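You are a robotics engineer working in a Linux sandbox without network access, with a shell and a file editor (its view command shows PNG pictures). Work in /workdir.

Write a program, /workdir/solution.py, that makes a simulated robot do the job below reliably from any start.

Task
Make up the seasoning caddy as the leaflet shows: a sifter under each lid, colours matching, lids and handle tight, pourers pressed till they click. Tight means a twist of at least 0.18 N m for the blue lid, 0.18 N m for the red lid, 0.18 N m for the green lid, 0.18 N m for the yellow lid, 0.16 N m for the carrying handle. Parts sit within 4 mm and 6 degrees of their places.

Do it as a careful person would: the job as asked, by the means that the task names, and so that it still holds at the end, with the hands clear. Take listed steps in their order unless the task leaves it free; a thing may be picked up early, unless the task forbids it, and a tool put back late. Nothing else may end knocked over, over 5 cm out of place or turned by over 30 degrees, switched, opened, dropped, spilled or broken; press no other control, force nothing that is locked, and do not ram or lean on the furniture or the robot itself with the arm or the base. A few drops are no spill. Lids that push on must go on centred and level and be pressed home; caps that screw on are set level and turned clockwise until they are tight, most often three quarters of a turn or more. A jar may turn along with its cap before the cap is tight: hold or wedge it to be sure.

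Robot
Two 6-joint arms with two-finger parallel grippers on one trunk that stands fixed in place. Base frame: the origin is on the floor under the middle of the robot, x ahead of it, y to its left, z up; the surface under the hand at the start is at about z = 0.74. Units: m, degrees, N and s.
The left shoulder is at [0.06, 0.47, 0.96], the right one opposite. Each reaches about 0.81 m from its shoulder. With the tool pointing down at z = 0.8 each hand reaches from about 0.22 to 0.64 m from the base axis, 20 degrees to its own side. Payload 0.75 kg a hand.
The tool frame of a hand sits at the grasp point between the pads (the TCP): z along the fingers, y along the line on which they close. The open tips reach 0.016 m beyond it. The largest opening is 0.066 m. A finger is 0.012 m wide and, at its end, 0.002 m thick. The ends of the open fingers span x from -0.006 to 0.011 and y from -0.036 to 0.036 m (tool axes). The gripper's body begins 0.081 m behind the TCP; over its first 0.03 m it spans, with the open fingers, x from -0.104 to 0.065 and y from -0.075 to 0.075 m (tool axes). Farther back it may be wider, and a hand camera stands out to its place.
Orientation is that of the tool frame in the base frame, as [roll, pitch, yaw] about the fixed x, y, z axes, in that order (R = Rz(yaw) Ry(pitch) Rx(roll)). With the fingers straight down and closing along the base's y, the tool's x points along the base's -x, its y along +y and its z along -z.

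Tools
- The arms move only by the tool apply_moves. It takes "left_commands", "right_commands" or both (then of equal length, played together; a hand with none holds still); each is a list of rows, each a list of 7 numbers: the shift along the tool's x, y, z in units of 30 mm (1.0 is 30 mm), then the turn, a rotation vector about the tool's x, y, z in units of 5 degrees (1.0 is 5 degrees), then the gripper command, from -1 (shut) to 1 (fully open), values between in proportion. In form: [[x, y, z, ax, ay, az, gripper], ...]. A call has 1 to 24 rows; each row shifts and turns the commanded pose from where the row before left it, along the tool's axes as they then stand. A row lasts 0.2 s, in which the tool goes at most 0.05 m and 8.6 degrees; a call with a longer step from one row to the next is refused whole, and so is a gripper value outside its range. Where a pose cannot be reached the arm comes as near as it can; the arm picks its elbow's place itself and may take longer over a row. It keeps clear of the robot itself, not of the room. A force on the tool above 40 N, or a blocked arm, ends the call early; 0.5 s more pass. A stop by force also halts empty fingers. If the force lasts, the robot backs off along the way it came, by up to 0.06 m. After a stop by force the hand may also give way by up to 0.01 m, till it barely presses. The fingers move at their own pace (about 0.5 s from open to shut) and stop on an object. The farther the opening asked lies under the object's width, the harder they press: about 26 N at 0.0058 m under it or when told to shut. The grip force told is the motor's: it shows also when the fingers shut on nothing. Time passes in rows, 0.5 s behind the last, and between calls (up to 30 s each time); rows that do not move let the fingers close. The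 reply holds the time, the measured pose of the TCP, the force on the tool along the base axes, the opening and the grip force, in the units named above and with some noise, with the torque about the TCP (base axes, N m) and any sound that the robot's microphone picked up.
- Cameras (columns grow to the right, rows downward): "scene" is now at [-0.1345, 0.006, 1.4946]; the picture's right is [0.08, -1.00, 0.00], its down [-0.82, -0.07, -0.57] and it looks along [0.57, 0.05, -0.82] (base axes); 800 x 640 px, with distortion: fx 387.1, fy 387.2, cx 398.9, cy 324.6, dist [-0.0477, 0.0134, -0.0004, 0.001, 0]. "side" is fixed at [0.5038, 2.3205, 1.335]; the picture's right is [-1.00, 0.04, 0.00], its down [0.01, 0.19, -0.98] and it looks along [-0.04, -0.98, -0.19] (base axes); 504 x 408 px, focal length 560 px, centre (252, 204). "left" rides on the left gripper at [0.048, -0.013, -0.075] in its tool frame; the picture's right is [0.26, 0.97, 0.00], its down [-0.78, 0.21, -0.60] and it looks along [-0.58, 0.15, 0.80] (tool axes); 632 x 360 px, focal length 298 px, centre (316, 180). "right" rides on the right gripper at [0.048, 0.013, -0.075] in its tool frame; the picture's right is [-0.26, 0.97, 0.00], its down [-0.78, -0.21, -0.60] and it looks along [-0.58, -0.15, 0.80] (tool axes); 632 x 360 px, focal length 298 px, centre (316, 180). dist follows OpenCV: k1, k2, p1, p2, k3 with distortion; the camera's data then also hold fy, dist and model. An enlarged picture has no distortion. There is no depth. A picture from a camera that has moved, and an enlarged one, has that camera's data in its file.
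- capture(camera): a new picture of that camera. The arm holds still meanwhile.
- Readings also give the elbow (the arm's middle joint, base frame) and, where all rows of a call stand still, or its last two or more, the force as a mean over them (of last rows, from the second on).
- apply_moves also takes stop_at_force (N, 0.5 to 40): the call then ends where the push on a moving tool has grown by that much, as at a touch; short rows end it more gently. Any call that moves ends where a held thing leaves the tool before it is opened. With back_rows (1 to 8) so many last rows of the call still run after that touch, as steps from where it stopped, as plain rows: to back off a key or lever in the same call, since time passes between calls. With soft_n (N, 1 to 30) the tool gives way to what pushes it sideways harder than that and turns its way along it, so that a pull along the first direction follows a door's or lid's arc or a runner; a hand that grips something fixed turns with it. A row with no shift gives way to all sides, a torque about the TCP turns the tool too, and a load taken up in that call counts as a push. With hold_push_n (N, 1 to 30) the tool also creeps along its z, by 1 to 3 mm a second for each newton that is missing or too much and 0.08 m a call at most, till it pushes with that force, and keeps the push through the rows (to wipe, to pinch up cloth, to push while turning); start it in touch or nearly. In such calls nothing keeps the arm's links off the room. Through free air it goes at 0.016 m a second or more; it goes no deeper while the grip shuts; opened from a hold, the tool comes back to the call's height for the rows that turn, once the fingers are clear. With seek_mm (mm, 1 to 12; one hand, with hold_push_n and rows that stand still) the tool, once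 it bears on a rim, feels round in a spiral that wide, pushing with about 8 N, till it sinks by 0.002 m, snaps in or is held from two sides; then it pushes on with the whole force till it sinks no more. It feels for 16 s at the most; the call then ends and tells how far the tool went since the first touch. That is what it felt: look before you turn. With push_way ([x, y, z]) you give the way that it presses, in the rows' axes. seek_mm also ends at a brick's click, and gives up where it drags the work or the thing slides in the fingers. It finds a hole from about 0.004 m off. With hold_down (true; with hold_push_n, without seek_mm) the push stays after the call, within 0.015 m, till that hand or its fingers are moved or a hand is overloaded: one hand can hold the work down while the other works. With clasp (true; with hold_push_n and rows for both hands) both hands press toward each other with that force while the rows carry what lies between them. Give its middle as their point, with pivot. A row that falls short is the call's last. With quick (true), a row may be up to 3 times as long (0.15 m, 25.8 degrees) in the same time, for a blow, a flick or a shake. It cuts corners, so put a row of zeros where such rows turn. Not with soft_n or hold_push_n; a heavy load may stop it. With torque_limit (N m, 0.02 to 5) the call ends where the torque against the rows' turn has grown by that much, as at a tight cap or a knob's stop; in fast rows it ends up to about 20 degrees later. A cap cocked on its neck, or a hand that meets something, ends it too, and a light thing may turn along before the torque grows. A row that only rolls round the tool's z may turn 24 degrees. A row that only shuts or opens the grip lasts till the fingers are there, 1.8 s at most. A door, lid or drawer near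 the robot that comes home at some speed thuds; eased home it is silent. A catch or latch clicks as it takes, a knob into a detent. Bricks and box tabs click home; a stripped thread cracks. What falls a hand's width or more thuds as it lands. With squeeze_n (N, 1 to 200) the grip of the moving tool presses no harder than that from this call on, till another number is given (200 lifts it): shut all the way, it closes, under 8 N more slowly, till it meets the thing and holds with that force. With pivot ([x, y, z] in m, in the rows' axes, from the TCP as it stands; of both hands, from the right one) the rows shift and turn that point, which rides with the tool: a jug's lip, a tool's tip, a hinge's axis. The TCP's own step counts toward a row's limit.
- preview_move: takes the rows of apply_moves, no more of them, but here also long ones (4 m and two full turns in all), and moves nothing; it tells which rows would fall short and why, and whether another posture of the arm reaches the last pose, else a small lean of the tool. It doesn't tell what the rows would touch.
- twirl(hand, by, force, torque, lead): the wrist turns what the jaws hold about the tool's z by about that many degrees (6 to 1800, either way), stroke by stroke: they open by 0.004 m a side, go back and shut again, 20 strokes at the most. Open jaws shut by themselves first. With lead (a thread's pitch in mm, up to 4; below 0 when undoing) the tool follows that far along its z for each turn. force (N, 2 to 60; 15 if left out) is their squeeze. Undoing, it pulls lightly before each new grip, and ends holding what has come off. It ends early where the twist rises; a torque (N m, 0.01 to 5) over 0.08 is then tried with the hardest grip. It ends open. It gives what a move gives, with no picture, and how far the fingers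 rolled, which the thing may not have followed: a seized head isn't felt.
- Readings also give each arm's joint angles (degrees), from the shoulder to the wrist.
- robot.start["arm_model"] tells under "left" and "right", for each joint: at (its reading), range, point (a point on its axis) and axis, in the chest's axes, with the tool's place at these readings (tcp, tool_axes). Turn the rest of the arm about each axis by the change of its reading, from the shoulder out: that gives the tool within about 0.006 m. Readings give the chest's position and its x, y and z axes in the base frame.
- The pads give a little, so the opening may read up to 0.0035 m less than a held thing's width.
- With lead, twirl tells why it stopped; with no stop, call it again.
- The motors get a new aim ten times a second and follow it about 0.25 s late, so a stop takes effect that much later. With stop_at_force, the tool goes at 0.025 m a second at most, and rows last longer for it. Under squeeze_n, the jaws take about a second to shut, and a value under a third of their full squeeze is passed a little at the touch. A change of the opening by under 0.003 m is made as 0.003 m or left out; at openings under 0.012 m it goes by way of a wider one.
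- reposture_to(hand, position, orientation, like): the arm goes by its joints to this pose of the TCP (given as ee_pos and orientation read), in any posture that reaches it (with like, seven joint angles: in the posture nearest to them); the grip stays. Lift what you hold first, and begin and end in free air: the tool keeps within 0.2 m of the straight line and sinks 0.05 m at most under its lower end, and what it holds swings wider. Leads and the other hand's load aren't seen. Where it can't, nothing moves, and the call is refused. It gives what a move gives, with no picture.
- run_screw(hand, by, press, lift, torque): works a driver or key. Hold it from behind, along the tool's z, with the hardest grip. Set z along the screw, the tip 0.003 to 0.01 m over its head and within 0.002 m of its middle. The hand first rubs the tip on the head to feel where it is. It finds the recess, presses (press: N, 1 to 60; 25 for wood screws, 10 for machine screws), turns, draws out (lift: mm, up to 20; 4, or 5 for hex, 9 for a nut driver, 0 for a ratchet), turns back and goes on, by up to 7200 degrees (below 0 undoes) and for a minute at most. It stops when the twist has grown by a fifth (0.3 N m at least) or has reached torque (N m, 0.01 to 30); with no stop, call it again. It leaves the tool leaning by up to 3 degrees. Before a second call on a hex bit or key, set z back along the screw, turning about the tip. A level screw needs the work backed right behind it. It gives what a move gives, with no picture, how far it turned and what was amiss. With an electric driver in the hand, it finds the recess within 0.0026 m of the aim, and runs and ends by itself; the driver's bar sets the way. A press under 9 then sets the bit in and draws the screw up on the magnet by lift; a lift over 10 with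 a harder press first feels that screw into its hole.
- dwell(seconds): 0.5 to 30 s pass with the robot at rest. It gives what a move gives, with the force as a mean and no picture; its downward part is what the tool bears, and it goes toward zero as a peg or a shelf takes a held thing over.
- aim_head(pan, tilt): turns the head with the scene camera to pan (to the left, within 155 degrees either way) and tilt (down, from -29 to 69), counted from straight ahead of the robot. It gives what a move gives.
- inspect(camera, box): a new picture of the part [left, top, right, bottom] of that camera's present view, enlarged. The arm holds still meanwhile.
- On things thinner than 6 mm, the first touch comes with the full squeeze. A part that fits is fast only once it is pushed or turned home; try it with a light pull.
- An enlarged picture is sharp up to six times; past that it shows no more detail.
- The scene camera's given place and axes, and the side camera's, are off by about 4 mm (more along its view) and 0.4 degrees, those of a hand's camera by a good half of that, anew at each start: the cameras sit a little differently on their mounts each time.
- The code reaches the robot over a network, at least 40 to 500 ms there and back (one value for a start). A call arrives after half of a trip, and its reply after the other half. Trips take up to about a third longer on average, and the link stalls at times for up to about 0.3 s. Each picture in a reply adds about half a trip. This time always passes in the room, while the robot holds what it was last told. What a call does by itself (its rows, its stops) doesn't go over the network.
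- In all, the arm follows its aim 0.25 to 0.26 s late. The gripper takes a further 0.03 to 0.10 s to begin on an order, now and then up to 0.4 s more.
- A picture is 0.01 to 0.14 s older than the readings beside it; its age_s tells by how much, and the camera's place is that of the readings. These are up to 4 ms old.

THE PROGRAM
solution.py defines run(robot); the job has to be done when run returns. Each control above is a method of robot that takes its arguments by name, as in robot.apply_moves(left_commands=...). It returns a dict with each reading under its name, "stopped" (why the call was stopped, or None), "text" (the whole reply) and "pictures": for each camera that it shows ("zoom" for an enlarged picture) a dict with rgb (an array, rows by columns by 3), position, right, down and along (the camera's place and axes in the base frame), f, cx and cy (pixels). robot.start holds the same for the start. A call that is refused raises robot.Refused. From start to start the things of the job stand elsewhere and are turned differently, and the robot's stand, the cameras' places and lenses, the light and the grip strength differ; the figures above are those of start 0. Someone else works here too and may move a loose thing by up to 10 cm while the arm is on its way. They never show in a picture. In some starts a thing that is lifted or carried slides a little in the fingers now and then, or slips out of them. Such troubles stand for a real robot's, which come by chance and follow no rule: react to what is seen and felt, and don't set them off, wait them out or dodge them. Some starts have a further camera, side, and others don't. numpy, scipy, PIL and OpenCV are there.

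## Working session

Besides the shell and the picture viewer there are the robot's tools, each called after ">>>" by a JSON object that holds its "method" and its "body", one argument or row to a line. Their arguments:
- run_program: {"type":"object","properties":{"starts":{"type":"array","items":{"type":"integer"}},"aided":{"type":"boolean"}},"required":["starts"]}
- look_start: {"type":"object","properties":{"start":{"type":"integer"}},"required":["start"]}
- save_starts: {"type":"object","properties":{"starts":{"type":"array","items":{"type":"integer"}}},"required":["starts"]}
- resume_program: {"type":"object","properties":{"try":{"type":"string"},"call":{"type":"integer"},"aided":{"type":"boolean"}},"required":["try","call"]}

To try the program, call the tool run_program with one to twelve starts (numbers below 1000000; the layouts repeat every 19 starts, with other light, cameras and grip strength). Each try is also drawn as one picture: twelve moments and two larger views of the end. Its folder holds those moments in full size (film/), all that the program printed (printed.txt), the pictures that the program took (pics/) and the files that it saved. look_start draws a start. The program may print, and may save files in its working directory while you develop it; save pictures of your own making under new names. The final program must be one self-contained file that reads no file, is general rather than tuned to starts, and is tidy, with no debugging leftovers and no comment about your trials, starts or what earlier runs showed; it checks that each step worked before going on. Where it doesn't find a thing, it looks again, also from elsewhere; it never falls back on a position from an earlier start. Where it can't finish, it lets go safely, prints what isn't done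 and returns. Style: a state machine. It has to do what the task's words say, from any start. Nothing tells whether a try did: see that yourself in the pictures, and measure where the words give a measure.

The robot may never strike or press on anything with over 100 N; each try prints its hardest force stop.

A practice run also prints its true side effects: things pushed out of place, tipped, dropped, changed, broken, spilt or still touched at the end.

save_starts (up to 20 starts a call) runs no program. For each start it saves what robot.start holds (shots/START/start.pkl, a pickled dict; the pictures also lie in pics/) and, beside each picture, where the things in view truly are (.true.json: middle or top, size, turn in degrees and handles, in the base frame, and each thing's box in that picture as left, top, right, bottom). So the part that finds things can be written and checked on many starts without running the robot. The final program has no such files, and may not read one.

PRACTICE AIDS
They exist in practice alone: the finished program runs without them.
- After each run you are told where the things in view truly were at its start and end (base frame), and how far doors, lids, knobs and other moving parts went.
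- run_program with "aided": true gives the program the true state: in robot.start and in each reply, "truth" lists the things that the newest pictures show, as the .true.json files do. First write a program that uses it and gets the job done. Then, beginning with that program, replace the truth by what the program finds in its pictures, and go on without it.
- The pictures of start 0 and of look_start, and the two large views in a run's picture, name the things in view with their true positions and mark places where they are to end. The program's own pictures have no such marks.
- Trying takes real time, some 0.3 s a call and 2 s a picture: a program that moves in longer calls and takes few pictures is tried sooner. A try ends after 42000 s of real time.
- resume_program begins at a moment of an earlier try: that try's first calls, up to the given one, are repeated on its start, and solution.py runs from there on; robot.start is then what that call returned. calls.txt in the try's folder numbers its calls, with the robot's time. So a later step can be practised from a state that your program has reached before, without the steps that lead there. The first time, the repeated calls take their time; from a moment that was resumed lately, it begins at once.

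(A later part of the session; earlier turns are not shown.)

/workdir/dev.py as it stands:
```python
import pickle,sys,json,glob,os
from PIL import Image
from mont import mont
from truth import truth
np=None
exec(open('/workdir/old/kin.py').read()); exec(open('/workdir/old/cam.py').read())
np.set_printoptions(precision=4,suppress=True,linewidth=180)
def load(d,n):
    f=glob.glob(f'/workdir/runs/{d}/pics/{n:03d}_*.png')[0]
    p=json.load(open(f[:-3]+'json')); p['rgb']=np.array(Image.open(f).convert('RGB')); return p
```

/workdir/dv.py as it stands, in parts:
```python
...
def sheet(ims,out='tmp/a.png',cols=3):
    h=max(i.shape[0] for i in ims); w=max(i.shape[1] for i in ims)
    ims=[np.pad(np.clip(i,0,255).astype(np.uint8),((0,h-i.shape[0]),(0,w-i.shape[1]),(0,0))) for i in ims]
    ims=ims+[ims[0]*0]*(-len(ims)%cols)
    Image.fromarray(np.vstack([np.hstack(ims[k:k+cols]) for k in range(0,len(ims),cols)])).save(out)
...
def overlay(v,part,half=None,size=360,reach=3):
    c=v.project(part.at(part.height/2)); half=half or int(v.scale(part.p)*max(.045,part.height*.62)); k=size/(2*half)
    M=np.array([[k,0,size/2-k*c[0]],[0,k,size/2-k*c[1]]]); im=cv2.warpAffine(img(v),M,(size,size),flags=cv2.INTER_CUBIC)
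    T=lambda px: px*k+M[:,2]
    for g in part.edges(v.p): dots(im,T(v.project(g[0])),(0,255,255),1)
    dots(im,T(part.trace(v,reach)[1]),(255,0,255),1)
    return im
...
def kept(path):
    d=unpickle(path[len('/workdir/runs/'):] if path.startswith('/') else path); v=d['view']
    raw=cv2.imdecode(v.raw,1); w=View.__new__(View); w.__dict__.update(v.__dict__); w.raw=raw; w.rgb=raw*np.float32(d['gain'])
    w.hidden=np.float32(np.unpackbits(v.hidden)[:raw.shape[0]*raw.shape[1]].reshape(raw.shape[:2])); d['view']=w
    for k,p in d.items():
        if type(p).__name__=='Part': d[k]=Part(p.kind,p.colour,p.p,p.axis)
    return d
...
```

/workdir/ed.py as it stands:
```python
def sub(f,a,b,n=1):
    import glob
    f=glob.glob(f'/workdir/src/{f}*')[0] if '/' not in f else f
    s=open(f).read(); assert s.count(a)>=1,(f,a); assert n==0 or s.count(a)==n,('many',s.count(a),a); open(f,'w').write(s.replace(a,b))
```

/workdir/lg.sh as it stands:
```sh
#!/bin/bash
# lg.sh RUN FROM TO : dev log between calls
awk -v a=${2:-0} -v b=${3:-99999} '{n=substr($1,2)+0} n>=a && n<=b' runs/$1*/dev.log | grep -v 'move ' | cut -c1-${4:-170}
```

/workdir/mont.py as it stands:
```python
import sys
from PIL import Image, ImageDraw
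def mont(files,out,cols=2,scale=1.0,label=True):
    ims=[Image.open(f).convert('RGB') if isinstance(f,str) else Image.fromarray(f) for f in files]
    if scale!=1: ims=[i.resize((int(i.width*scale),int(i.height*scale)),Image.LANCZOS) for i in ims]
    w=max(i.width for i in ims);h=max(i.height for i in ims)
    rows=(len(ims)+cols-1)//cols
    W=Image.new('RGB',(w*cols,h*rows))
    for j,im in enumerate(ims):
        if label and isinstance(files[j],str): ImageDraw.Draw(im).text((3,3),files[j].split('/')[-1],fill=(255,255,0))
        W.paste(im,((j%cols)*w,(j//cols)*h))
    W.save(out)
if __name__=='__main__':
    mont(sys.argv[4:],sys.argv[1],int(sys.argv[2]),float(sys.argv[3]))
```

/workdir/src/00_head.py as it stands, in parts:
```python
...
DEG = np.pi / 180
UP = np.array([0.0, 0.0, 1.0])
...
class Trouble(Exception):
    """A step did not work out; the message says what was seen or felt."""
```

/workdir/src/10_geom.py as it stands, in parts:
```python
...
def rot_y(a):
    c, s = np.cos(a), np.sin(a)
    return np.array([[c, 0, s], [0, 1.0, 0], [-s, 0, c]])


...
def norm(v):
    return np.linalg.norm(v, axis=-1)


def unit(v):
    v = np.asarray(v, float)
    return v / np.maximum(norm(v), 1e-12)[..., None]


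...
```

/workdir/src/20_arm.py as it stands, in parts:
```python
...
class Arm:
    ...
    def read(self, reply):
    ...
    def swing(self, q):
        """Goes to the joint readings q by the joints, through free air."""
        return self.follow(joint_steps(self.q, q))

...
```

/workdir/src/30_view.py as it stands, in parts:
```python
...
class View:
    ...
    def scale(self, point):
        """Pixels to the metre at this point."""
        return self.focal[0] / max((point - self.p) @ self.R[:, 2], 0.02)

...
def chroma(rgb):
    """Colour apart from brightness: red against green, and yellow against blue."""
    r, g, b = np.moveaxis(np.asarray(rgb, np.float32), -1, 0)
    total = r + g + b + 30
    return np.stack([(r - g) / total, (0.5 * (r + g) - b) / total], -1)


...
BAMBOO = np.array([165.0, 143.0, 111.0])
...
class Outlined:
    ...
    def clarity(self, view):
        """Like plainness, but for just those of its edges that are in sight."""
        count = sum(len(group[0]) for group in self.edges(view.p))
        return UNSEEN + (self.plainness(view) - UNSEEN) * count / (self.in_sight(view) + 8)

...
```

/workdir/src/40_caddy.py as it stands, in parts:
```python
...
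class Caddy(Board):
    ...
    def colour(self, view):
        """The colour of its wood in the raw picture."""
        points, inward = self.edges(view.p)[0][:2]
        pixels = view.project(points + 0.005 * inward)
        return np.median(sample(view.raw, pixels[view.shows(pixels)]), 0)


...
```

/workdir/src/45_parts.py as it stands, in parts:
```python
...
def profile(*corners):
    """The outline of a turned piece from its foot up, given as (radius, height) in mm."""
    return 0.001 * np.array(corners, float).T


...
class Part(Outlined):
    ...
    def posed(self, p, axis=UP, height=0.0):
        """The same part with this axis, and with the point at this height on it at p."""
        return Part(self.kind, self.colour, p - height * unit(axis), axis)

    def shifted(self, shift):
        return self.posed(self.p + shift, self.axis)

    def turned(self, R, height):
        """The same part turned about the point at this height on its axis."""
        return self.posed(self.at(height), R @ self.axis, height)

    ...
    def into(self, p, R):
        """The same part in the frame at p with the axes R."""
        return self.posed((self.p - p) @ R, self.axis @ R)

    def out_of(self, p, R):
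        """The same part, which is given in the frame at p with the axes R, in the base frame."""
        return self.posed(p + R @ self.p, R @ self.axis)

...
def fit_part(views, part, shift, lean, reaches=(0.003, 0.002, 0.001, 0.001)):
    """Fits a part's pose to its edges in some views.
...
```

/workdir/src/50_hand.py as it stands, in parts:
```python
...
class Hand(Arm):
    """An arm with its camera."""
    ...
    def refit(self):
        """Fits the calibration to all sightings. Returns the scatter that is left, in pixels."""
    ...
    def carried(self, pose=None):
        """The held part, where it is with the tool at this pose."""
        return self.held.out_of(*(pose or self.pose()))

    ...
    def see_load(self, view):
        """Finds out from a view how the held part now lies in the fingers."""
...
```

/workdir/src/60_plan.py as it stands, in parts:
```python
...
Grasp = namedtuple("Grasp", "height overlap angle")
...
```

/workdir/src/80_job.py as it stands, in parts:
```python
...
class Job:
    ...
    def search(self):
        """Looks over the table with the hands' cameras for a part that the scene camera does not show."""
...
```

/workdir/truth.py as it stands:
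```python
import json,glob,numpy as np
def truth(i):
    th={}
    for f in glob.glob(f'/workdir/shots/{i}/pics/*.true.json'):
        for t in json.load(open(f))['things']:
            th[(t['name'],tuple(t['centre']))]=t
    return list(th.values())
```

View /workdir/tmp/a.png

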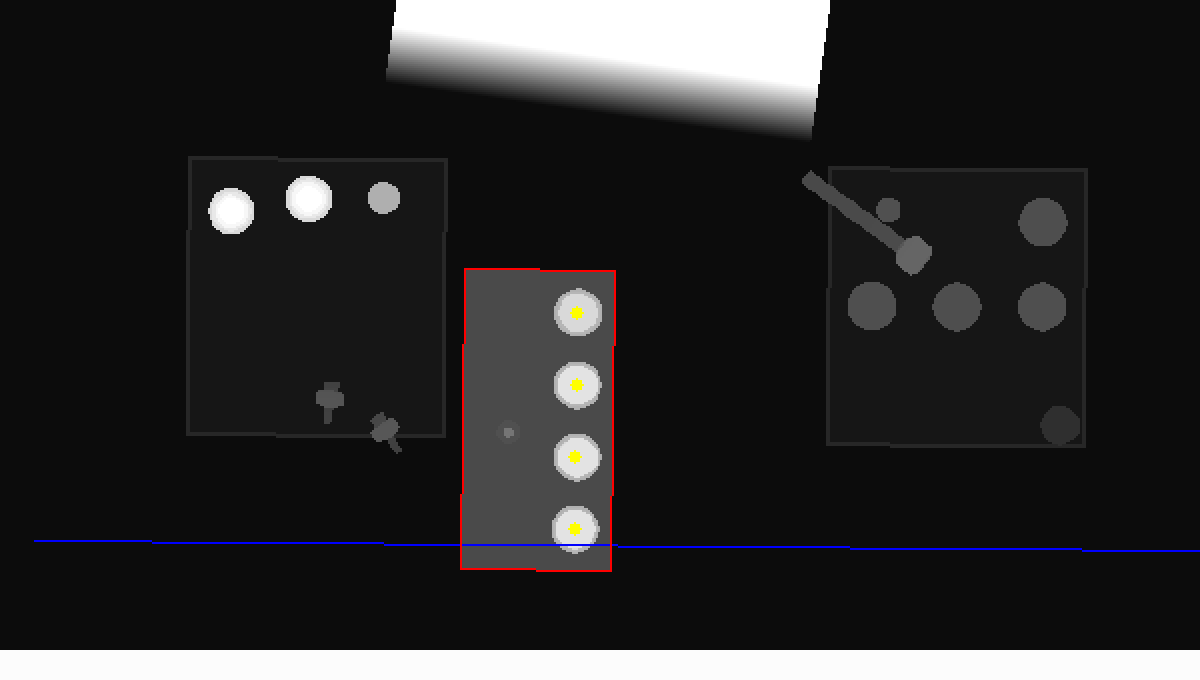

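```bash
cd /workdir && cat > t22.py <<'E'
from dv import *
d=kept('044_start47/k_0241_load.pkl'); v=d['view']; p,R=d['pose']; c=d['held'].out_of(p,R); print(d['grasp'].angle/DEG)
ims=[overlay(v,c,size=500)]
for l in (4,1.5):
    f=fit_part([v],c,R*[.003,.0007,.003],R*[1.5*DEG,l*DEG,1.5*DEG])[0]; print(l,(f.p-c.p)*1e3,(f.axis-c.axis)/DEG,f.clarity(v),c.clarity(v)); ims.append(overlay(v,f,size=500))
sheet(ims)
E
python3 t22.py; grep -h '  load' runs/044*/dev.log | awk '{print $4,$5}' | sed 's/ shift//' | sort | uniq -c | head -20; python3 - <<'E'
import re,glob,numpy as np
np.set_printoptions(precision=1,suppress=True)
for f in sorted(glob.glob('/workdir/runs/044*/dev.log')):
    S={}
    for l in open(f):
        m=re.search(r'(load|seated|refind) (?:\w+ )?(\w+) (?:shift )?\[.*TRUE-est \[(.*?)\] tilt (\d+)/(\d+)',l)
        if m: S.setdefault((m[1],m[2]),[]).append([*map(float,m[3].split()),int(m[4]),int(m[5])])
    off=np.median(np.vstack([v for k,v in S.items() if k[0]=='seated']),0)[:2]; print(f[14:25],off)
    for k,v in sorted(S.items()):
        v=np.array(v); v[:,:2]-=off
        if k[0]=='load': print('   ',k,len(v),'xy max %.1f'%np.hypot(*v[:,:2].T).max(),'z',v[:,2].min(),v[:,2].max(),'tilt true/est max',v[:,3].max(),v[:,4].max())
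E
```

```text
10.0
4 [-1.54 -1.08  2.94] [-3.99 -6.34 -0.51] 0.7607734959299971 0.37043213262790586
1.5 [ 1.28  2.41 -0.52] [-0.54  0.03 -0.  ] 0.8466794967651368 0.37043213262790586
      2 black cruet
      2 black pourer
      8 blue jar
      7 blue lid
     10 green jar
      7 green lid
      3 handle
      2 holder
      2 orange cruet
      2 orange pourer
      8 red jar
      6 red lid
     33 sifter
     12 yellow jar
      2 yellow lid
044_start38 [8.5 1.6]
    ('load', 'jar') 8 xy max 1.4 z -2.1 0.4 tilt true/est max 1.0 1.0
    ('load', 'lid') 6 xy max 0.9 z -0.0 1.7 tilt true/est max 1.0 1.0
    ('load', 'shift') 8 xy max 1.4 z 0.1 1.4 tilt true/est max 2.0 2.0
044_start39 [ 2.6 -3.1]
    ('load', 'cruet') 4 xy max 1.3 z -2.3 1.2 tilt true/est max 1.0 1.0
    ('load', 'jar') 8 xy max 1.6 z -2.3 -1.1 tilt true/est max 5.0 6.0
    ('load', 'lid') 8 xy max 1.1 z 0.5 1.0 tilt true/est max 0.0 1.0
    ('load', 'shift') 10 xy max 1.1 z -0.4 1.6 tilt true/est max 1.0 1.0
044_start42 [-1.  -5.4]
    ('load', 'jar') 14 xy max 7.1 z -3.0 0.7 tilt true/est max 1.0 1.0
    ('load', 'lid') 8 xy max 1.4 z -0.1 1.2 tilt true/est max 3.0 1.0
    ('load', 'shift') 10 xy max 1.3 z 0.3 1.3 tilt true/est max 1.0 1.0
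044_start47 [3.  6.8]
    ('load', 'jar') 8 xy max 1.5 z -2.1 -0.1 tilt true/est max 1.0 1.0
    ('load', 'shift') 7 xy max 5.0 z -2.5 1.8 tilt true/est max 1.0 8.0
```

View /workdir/tmp/a.png

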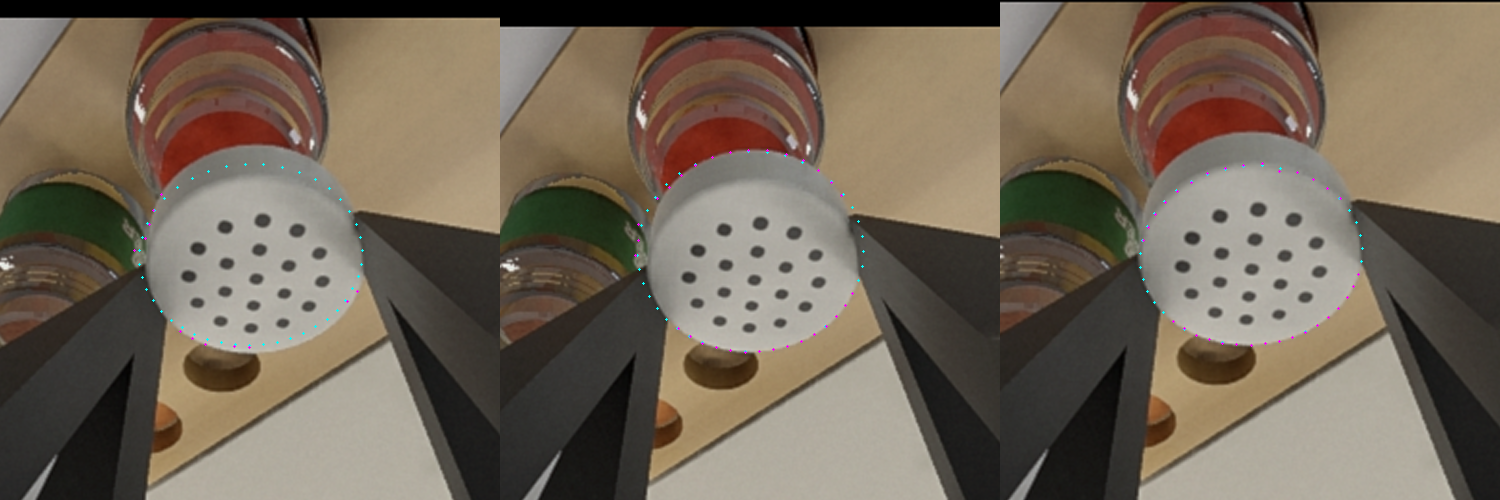

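```bash
cd /workdir && python3 - <<'E'
import re,glob,numpy as np
for f in sorted(glob.glob('/workdir/runs/044*/dev.log')):
    for l in open(f):
        m=re.search(r'load .*shift \[(.*?)\] axis \[(.*?)\]',l)
        if m:
            s,a=(np.array(x.split(),float) for x in m.groups())
            if np.linalg.norm(s)>2.5 or np.linalg.norm(a)>2: print(f[18:25],l.strip()[:150])
E
./lg.sh 044_start39 140 175 140; grep -h 'TEXT' runs/044*/dev.log | cut -d' ' -f3- | sort | uniq -c | sort -rn | head; ./lg.sh 044_start39 800 1050 140 | grep -v 'caddy scene'
```

```text
start38 [160 279s]   load yellow jar shift [ 3.7  -0.19  8.71] axis [ 0.85 -0.22 -0.3 ] clar 0.80 w 44.4 TRUE-est [ 9.9  1.5 -1.5] tilt 1/1
start38 [254 425s]   load sifter shift [-1.41  0.09  3.09] axis [1.99 0.16 0.77] clar 0.86 w 36.1 TRUE-est [7.9 1.7 0.1] tilt 0/2
start39 [164 267s]   load yellow jar shift [ 5.   -0.09  1.69] axis [-5.29  0.16  2.2 ] clar 0.58 w 44.5 TRUE-est [ 2.9 -4.5 -1.7] tilt 0/6
start39 [166 268s]   load yellow jar shift [-3.06  0.39  1.98] axis [ 5.77 -0.68 -2.37] clar 0.83 w 44.5 TRUE-est [ 3.9 -4.1 -1.1] tilt 5/5
start39 [237 375s]   load sifter shift [1.15 0.03 3.23] axis [ 0.72  0.7  -0.25] clar 0.85 w 36.2 TRUE-est [ 2.2 -2.4  0.1] tilt 1/1
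start39 [239 376s]   load sifter shift [-0.07 -0.08  2.82] axis [ 0.96  0.13 -0.32] clar 0.85 w 35.7 TRUE-est [ 2.7 -3.8  1. ] tilt 1/1
start47 [241 404s]   load sifter shift [ 1.13  0.81 -3.2 ] axis [ 7.46  0.28 -0.87] clar 0.76 w 36.0 TRUE-est [ 5.6 11.1 -2.5] tilt 1/8
[143 236s]   caddy scene True [ 0.16 -0.65  0.06] [389.87  82.97 352.09]
[143 236s] checkpoint fetch yellow jar
[145 240s]   refind yellow jar NONE
[145 240s] TROUBLE fetch yellow jar the left camera does not see it where it was
[145 240s] checkpoint recover yellow jar
[146 241s]     ease Fz 3.6 twists []
[154 250s]   caddy scene True [-0.  0.  0.] [389.86  82.97 352.09]
[154 250s]   scene lost yellow jar [0.48 0.48 0.74]
[154 250s] checkpoint fetch yellow jar
[156 254s]   refind yellow jar [ 0.75 -0.11  0.1 ] turn 0 plain 0.91 TRUE-est [ 4.2 -3.4 -0.1] tilt 0/0
[162 262s] checkpoint place yellow jar
[164 267s]   load yellow jar shift [ 5.   -0.09  1.69] axis [-5.29  0.16  2.2 ] clar 0.58 w 44.5 TRUE-est [ 2.9 -4.5 -1.7] tilt 0/6 
[166 268s]   load yellow jar shift [-3.06  0.39  1.98] axis [ 5.77 -0.68 -2.37] clar 0.83 w 44.5 TRUE-est [ 3.9 -4.1 -1.1] tilt 5/5 
[173 277s]   seated yellow jar [ 0.41 -0.67  1.75] [-0.06  0.12] plain 0.91 TRUE-est [ 3.4 -4.4 -1.7] tilt 0/0
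      2 TEXT ['heard: snap']
[800 1420s] checkpoint fetch black pourer
[803 1430s]   refind black pourer [-0.09 -0.95  0.09] turn 3 plain 0.93 
[808 1436s] checkpoint place black pourer
[812 1451s]   load black pourer shift [ 0.44  0.19 -1.7 ] axis [-0.53 -0.96  0.55] clar 0.78 w 24.5  
[814 1452s]   load black pourer shift [ 0.21 -0.08 -0.62] axis [ 0.04 -0.09 -0.04] clar 0.76 w 24.5  
[821 1458s]   seated black pourer [ 0.17 -1.09 -1.81] [-0.52  0.29] plain 0.79 
[821 1458s] checkpoint press black pourer
[823 1464s]   seated black pourer [-1.17  0.65  0.21] [ 0.08 -0.11] plain 0.89 
[830 1471s] TEXT ['heard: snap']
[834 1474s]   seated black pourer [ 0.04  0.08 -0.9 ] [-0.09  0.09] plain 0.88 
[839 1481s] checkpoint fetch orange pourer
[842 1490s]   refind orange pourer [ 0.09 -0.06 -0.32] turn 3 plain 0.97 
[847 1495s] checkpoint place orange pourer
[850 1504s]   load orange pourer shift [ 0.98 -0.01 -2.04] axis [ 0.13 -0.36 -0.13] clar 0.74 w 24.5  
[852 1505s]   load orange pourer shift [ 0.01 -0.06 -0.05] axis [-0.02  0.09  0.02] clar 0.77 w 24.5  
[860 1512s]   seated orange pourer [-1.19  0.76 -0.9 ] [-0.5   0.12] plain 0.77 
[860 1512s] checkpoint press orange pourer
[862 1517s]   seated orange pourer [-1.51  1.31  0.56] [0.02 0.  ] plain 0.85 
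[871 1526s] TEXT ['heard: snap']
[875 1529s]   seated orange pourer [-0.1   0.39 -0.94] [-0.2   0.12] plain 0.84 
[880 1537s] checkpoint fetch holder
[882 1543s]   refind holder [0.49 0.05 0.12] turn 0 plain 0.75 TRUE-est [ 3.5 -3.7 -0.8] tilt 0/0
[889 1551s] checkpoint place holder
[891 1554s]   load holder shift [-1.03  0.81 -0.48] axis [ 0.62 -1.16  0.01] clar 0.73 w 28.4 TRUE-est [ 3.6 -3.3 -0.3] tilt 1/1 
[893 1555s]   load holder shift [-0.    0.08  0.18] axis [-0.17 -0.09  0.  ] clar 0.73 w 28.4 TRUE-est [ 3.5 -3.  -0.4] tilt 0/0 
[899 1562s]   seated holder [1.34 0.24 0.4 ] [-1.65  0.36] plain 0.79 TRUE-est [ 2.  -2.9 -0.9] tilt 0/2
[904 1570s] checkpoint fetch handle
[907 1579s]   refind handle [ 1.72  0.37 -0.75] turn 0 plain 0.89 
[913 1585s] checkpoint place handle
[915 1590s]   load handle shift [-0.38 -0.78  2.11] axis [-0.24  0.33 -0.66] clar 0.67 w 32.6  
[917 1591s]   load handle shift [-0.19  0.   -0.44] axis [0.07 0.02 0.2 ] clar 0.65 w 32.6  
[924 1597s]   load handle shift [ 0.4  -0.17  0.66] axis [-0.13  0.1  -0.34] clar 0.64 w 32.4  
[931 1603s]   seated handle [0.11 0.28 0.49] [ 0.13 -0.11] plain 0.61 
[931 1603s] checkpoint screw handle
[937 1623s]   seated handle [-0.18 -0.02  0.18] [ 0.05 -0.07] plain 0.62 
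[937 1623s]   turn left tilt 0 x45 open 50 to go 5.2 9.0
[961 1651s]     ease Fz 9.2 twists [0.1  0.12 0.12 0.1  0.08 0.13 0.1  0.08 0.1  0.09 0.11 0.11 0.07 0.12 0.08 0.13 0.11]
[983 1685s]     ease Fz 3.7 twists [0.11 0.08 0.06 0.08 0.1  0.09 0.11 0.1  0.12 0.11 0.11 0.13 0.12 0.16 0.12 0.09]
[1005 1718s]     ease Fz 6.4 twists [0.1  0.1  0.12 0.13 0.12 0.1  0.14 0.15 0.15 0.09 0.08 0.11 0.13 0.09 0.13 0.09]
[1028 1752s]     ease Fz 8.3 twists [0.08 0.12 0.13 0.1  0.13 0.09 0.16 0.15 0.11 0.14 0.14 0.11 0.1  0.14 0.1  0.1 ]
[1041 1775s]     ease Fz 9.8 twists [0.12 0.09 0.13 0.18 0.13 0.36 0.41]
[1047 1786s]   seated handle [0.11 0.46 0.23] [ 0.04 -0.13] plain 0.65 
[1050 1795s] checkpoint finish clearing the hands
```

```bash
cd /workdir && cp -r src old/src_044 && python3 - <<'E'
from ed import sub
sub('30','''PAINT = {"blue": (55, 95, 170), "red": (180, 55, 50), "green": (65, 135, 80), "yellow": (210, 175, 55),
         "orange": (200, 110, 45), "wood": (160, 125, 75)}
# The faintest tint that is taken for each paint: the warm ones must stand out from the bamboo.
FAINTEST = {"blue": 0.07, "red": 0.08, "green": 0.04, "yellow": 0.09, "orange": 0.11, "wood": 0.06}
''','''# Each paint with the faintest tint and the leeway in hue, in degrees, that are taken for it.
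Paint = namedtuple("Paint", "rgb faintest leeway")
PAINT = {"blue": Paint((55, 95, 170), 0.06, 26), "red": Paint((180, 55, 50), 0.08, 15),
         "green": Paint((70, 135, 75), 0.04, 40), "yellow": Paint((210, 175, 55), 0.09, 13),
         "orange": Paint((200, 110, 45), 0.11, 13), "wood": Paint((160, 125, 75), 0.06, 13)}
''')
sub('30','''    if colour == "bamboo":
        off = (tint - chroma(BAMBOO)) / np.float32([0.035, 0.04])
        return np.exp(-0.5 * np.sum(off * off, -1) ** 1.5)
    if colour in PAINT:
        own = chroma(PAINT[colour])
        along, across = tint @ unit(own), tint @ unit(own[::-1] * [1, -1])
        strength = np.clip(along / FAINTEST[colour] - 1, 0, 1)
        return np.float32(strength * np.exp(-0.5 * (np.arctan2(across, along) / (13 * DEG)) ** 4))
    grey = np.clip((0.1 - norm(tint)) / 0.04, 0, 1)
    return np.float32(grey * np.clip((95 - light) / 30, 0, 1) if colour == "black" else grey)
''','''    if colour != "bamboo" and colour not in PAINT:
        grey = np.clip((0.1 - norm(tint)) / 0.04, 0, 1)
        return np.float32(grey * np.clip((95 - light) / 30, 0, 1) if colour == "black" else grey)
    own = chroma(BAMBOO if colour == "bamboo" else PAINT[colour].rgb)
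    along, across = tint @ unit(own), tint @ unit(own[::-1] * [1, -1])
    if colour == "bamboo":
        # In the shade the wood's tint grows stronger.
        off = along - norm(own)
        return np.float32(np.exp(-0.5 * np.hypot(off / np.where(off > 0, 0.06, 0.04), across / 0.035) ** 3))
    strength = np.clip(along / PAINT[colour].faintest - 1, 0, 1)
    return np.float32(strength * np.exp(-0.5 * (np.arctan2(across, along) / (PAINT[colour].leeway * DEG)) ** 4))
''')
sub('50','''        self.swing(self.rest)
        if len(self.sightings) < 6 or self.refit() > 0.6:
            raise Trouble(f"the {self.name} hand's views of the caddy do not agree")
''','''        self.swing(self.rest)
        if len(self.sightings) < 6 or self.refit() > 0.6:
            raise Trouble(f"the {self.name} hand's views of the caddy do not agree")
        self.gain = BAMBOO / np.median([caddy.colour(view) for _, view, _ in self.sightings], 0)
''')
E
cat > t23.py <<'E'
from dv import *
import re
def cases():
    out=[]
    for d in sorted(glob.glob('/workdir/runs/04[3-9]*')+glob.glob('/workdir/runs/05*')):
        L=open(d+'/dev.log').read().split('\n'); offs=[]
        for l in L:
            m=re.search(r'seated .*TRUE-est \[(.*?)\]',l)
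            if m: offs.append([*map(float,m[1].split())])
        off=np.median(offs,0)*[1,1,0] if offs else np.zeros(3)
        for f in sorted(glob.glob(d+'/k_*_load.pkl')):
            n=int(f.split('_')[-2]); l=[l for l in L if l.startswith('[%d '%n) and '  load' in l][0]
            m=re.search(r'shift \[(.*?)\] axis \[(.*?)\]',l); k=kept(f); h=k['held']
            est=h.posed(h.p+np.array(m[1].split(),float)/1e3,h.axis+np.array(m[2].split(),float)*DEG).out_of(*k['pose'])
            t=re.search(r'TRUE-est \[(.*?)\] tilt (\d+)',l)
            k.update(name=d[-7:]+':%d'%n,est=est,true=(est.middle+(np.array(t[1].split(),float)-off)/1e3,int(t[2])) if t else (est.middle,np.arccos(est.axis[2])/DEG),known=bool(t))
            out.append(k)
    return out
def run_case(k,prior):
    H=Hand.__new__(Hand); H.name='x'; H.pose=lambda *a:k['pose']; H.held=prior; H.grasp=Grasp(*k['grasp']); H.width=k['width']
    try: H.see_load(k['view'])
    except Trouble: return None
    return H.carried()
if __name__=='__main__':
    rnd=np.random.default_rng(1); S={}; t0=time.time(); N=0
    for k in cases():
        if len(sys.argv)>1 and k['held'].kind not in sys.argv[1:]: continue
        p,R=k['pose']; base=run_case(k,k['held']); N+=1
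        def err(c): return (99,99) if c is None else (norm(c.middle-k['true'][0])*1e3,abs(np.arccos(c.axis[2])/DEG-k['true'][1]))
        e=err(base); bad=lambda e:e[0]>3.2 or e[1]>3
        if bad(e): print('BASE',k['name'],k['held'],'ang %.0f'%(k['grasp'].angle/DEG),np.round(e,1),base and round(base.clarity(k['view']),2))
        S.setdefault(k['held'].kind,[]).append([bad(e),0,0,0])
        if bad(e): continue
        for j in range(2):
            sh=R.T@(rnd.uniform(2,9)*1e-3*UP)+rnd.normal(0,.002,3); sh[1]=0; ang=rnd.normal(0,4)*DEG
            prior=base.into(p,R).turned(rot_y(ang),k['grasp'].height).shifted(sh); c=run_case(k,prior); e=err(c); N+=1
            S[k['held'].kind][-1][1:]+=np.array([1,c is None,c is not None and bad(e)])
            if c is not None and bad(e): print('   slid',k['name'],k['held'],'ang %.0f'%(k['grasp'].angle/DEG),np.round(sh*1e3),round(ang/DEG),np.round(e,1),round(c.clarity(k['view']),2),round(base.clarity(k['view']),2))
    for kind,v in S.items(): print(kind,len(v),'base bad, slid n, none, false',np.sum(v,0))
    print('%.2f s each'%((time.time()-t0)/N))
E
python3 t23.py 2>&1 | tail -50
```

```text
   slid start39:262 sifter ang 30 [-5.  0.  0.] -5 [5.5 2. ] 0.85 0.85
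   slid start39:262 sifter ang 30 [-3.  0. -9.] 2 [4.7 1.7] 0.85 0.85
   slid start39:264 sifter ang 30 [-3.  0. -4.] -3 [4.8 0.9] 0.86 0.85
   slid start39:634 yellow lid ang 30 [-4.  0. -6.] -3 [5.  4.9] 0.45 0.83
   slid start39:636 yellow lid ang 30 [-4.  0. -6.] -2 [6.  6.2] 0.41 0.85
   slid start39:767 black cruet ang 0 [ 1.  0. -1.] 10 [ 2.3 11.4] 0.47 0.51
   slid start39:814 black pourer ang 45 [-5.  0. -8.] -8 [4.3 1.5] 0.84 0.76
   slid start39:852 orange pourer ang 45 [-1.  0. -2.] 5 [4.1 3.6] 0.66 0.77
   slid start39:891 holder ang 0 [-1.  0. -6.] 4 [14.9 21.5] 0.82 0.73
   slid start39:924 handle ang -70 [ 3.  0. -4.] -6 [6.7 5.9] 0.59 0.64
   slid start39:924 handle ang -70 [ 2.  0. -0.] -6 [4.3 3.9] 0.67 0.64
   slid start42:99 blue jar ang 0 [ 1.  0. -5.] 1 [4.7 0.2] 0.43 0.46
   slid start42:123 red jar ang 0 [ 2.  0. -5.] -3 [4.4 2.1] 0.47 0.48
   slid start42:123 red jar ang 0 [-1.  0. -4.] -1 [3.4 0.9] 0.41 0.48
BASE start42:146 green jar ang 0 [99 99] None
   slid start42:168 green jar ang 0 [ 1.  0. -7.] -3 [7.1 3.9] 0.51 0.47
   slid start42:168 green jar ang 0 [-4.  0. -9.] 4 [6.3 2.9] 0.42 0.47
   slid start42:192 green jar ang 0 [-3.  0. -5.] -9 [5.3 6.4] 0.43 0.44
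   slid start42:194 green jar ang 0 [ 4.  0. -3.] 0 [3.8 0.7] 0.52 0.57
   slid start42:218 yellow jar ang 10 [ -0.   0. -11.] 3 [4.9 0.4] 0.8 0.79
   slid start42:218 yellow jar ang 10 [-2.  0. -6.] 3 [3.6 0.1] 0.79 0.79
   slid start42:227 yellow jar ang 10 [ 1.  0. -7.] -1 [4.1 0.5] 0.79 0.78
   slid start42:227 yellow jar ang 10 [-2.  0. -6.] -2 [3.8 0.4] 0.79 0.78
BASE start42:233 yellow jar ang 10 [3.3 0.2] 0.78
   slid start42:242 yellow jar ang 10 [-2.  0. -9.] 8 [11.5 12.9] 0.38 0.79
   slid start42:252 yellow jar ang 10 [ 3.  0. -5.] -2 [3.3 0.4] 0.78 0.78
   slid start42:282 sifter ang 0 [ 3.  0. -1.] -3 [5.7 7.4] 0.58 0.76
   slid start42:307 sifter ang 10 [-2.  0. -6.] 4 [1.7 6.5] 0.65 0.86
   slid start42:364 sifter ang 20 [-3.  0. -3.] 7 [5.1 9.7] 0.64 0.85
   slid start42:388 sifter ang 30 [-1.  0. -1.] 7 [3.4 8.6] 0.63 0.85
   slid start42:390 sifter ang 30 [-4.  0. -5.] 0 [3.9 1. ] 0.86 0.85
   slid start42:390 sifter ang 30 [-5.  0. -6.] -1 [3.5 0.9] 0.86 0.85
   slid start47:113 blue jar ang 0 [ 2.  0. -4.] -6 [4.2 2.4] 0.58 0.73
   slid start47:115 blue jar ang 0 [ -0.   0. -12.] 0 [7.3 1.2] 0.67 0.73
   slid start47:137 red jar ang 0 [ 2.  0. -5.] 4 [3.6 0.9] 0.65 0.64
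   slid start47:139 red jar ang 0 [-1.  0. -6.] -2 [7.4 5.2] 0.47 0.64
   slid start47:216 sifter ang 0 [ -2.   0. -10.] 4 [13.5 23.7] 0.61 0.79
   slid start47:218 sifter ang 0 [ 4.  0. -6.] -1 [5.4 2.8] 0.6 0.79
BASE start47:241 sifter ang 10 [5.6 6.7] 0.76
   slid start47:291 sifter ang 20 [-3.  0. -9.] 10 [4.  2.6] 0.86 0.85
   slid start47:293 sifter ang 20 [-5.  0. -3.] 4 [3.7 1.6] 0.86 0.85
   slid start47:293 sifter ang 20 [-3.  0. -5.] 2 [4.  1.8] 0.86 0.85
handle 5 base bad, slid n, none, false [ 0 10  0  3]
jar 38 base bad, slid n, none, false [ 3 70 14 29]
sifter 33 base bad, slid n, none, false [ 1 64  0 19]
lid 22 base bad, slid n, none, false [ 0 44  3  3]
cruet 4 base bad, slid n, none, false [0 8 3 1]
pourer 4 base bad, slid n, none, false [0 8 0 2]
holder 2 base bad, slid n, none, false [0 4 0 1]
0.08 s each
```

```bash
cd /workdir && python3 - <<'E'
from ed import sub
sub('45','"sifter": [(None, profile((18.5, 9.8), (0, 9.8)))],','"sifter": [(None, profile((18.5, 9.8), (0, 9.8))), ("steel", profile((0, 0), (18.7, 0), (18.7, 9.8), (0, 9.8)))],')
E
cat > t24.py <<'E'
from t23 import *
ims=[]
for k in cases():
    if k['name'] in('start47:241','start39:262','start42:282','start42:364','start47:216','start42:390','start38:254','start39:239'):
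        p,R=k['pose']; c=k['est'].posed(k['true'][0],k['est'].axis if k['name']!='start47:241' else UP,.005); f=fit_part([k['view']],c,R*[.003,.0007,.003],R*[1*DEG,1*DEG,1*DEG])[0]
        print(k['name'],(f.p-c.p)*1e3,(f.axis-c.axis)/DEG,f.clarity(k['view'])); ims.append(overlay(k['view'],f,half=int(k['view'].scale(f.p)*.028),size=460))
sheet(ims,cols=4)
E
python3 t24.py
```

```text
start38:254 [ 0.48 -0.06 -0.67] [ 0.24 -0.04 -0.01] 0.9168897929944491
start39:239 [-0.44  0.18 -0.57] [0.26 0.43 0.01] 0.9060184733072918
start39:262 [-0.12  0.53 -0.7 ] [-0.04  0.04 -0.  ] 0.8984339946025127
start42:282 [ 0.35  0.02 -0.36] [ 0.05  0.47 -0.  ] 0.8018318282233344
start42:364 [ 0.38 -0.19 -0.55] [ 0.15  0.56 -0.  ] 0.9067323240515304
start42:390 [ 0.54 -0.81 -0.45] [ 0.2   0.32 -0.  ] 0.9030580647786457
start47:216 [ 0.27  0.7  -0.96] [-0.1   0.06 -0.  ] 0.8104768880208333
start47:241 [ 0.27 -0.6  -0.54] [-0.09  0.34 -0.  ] 0.9130573011424443
```

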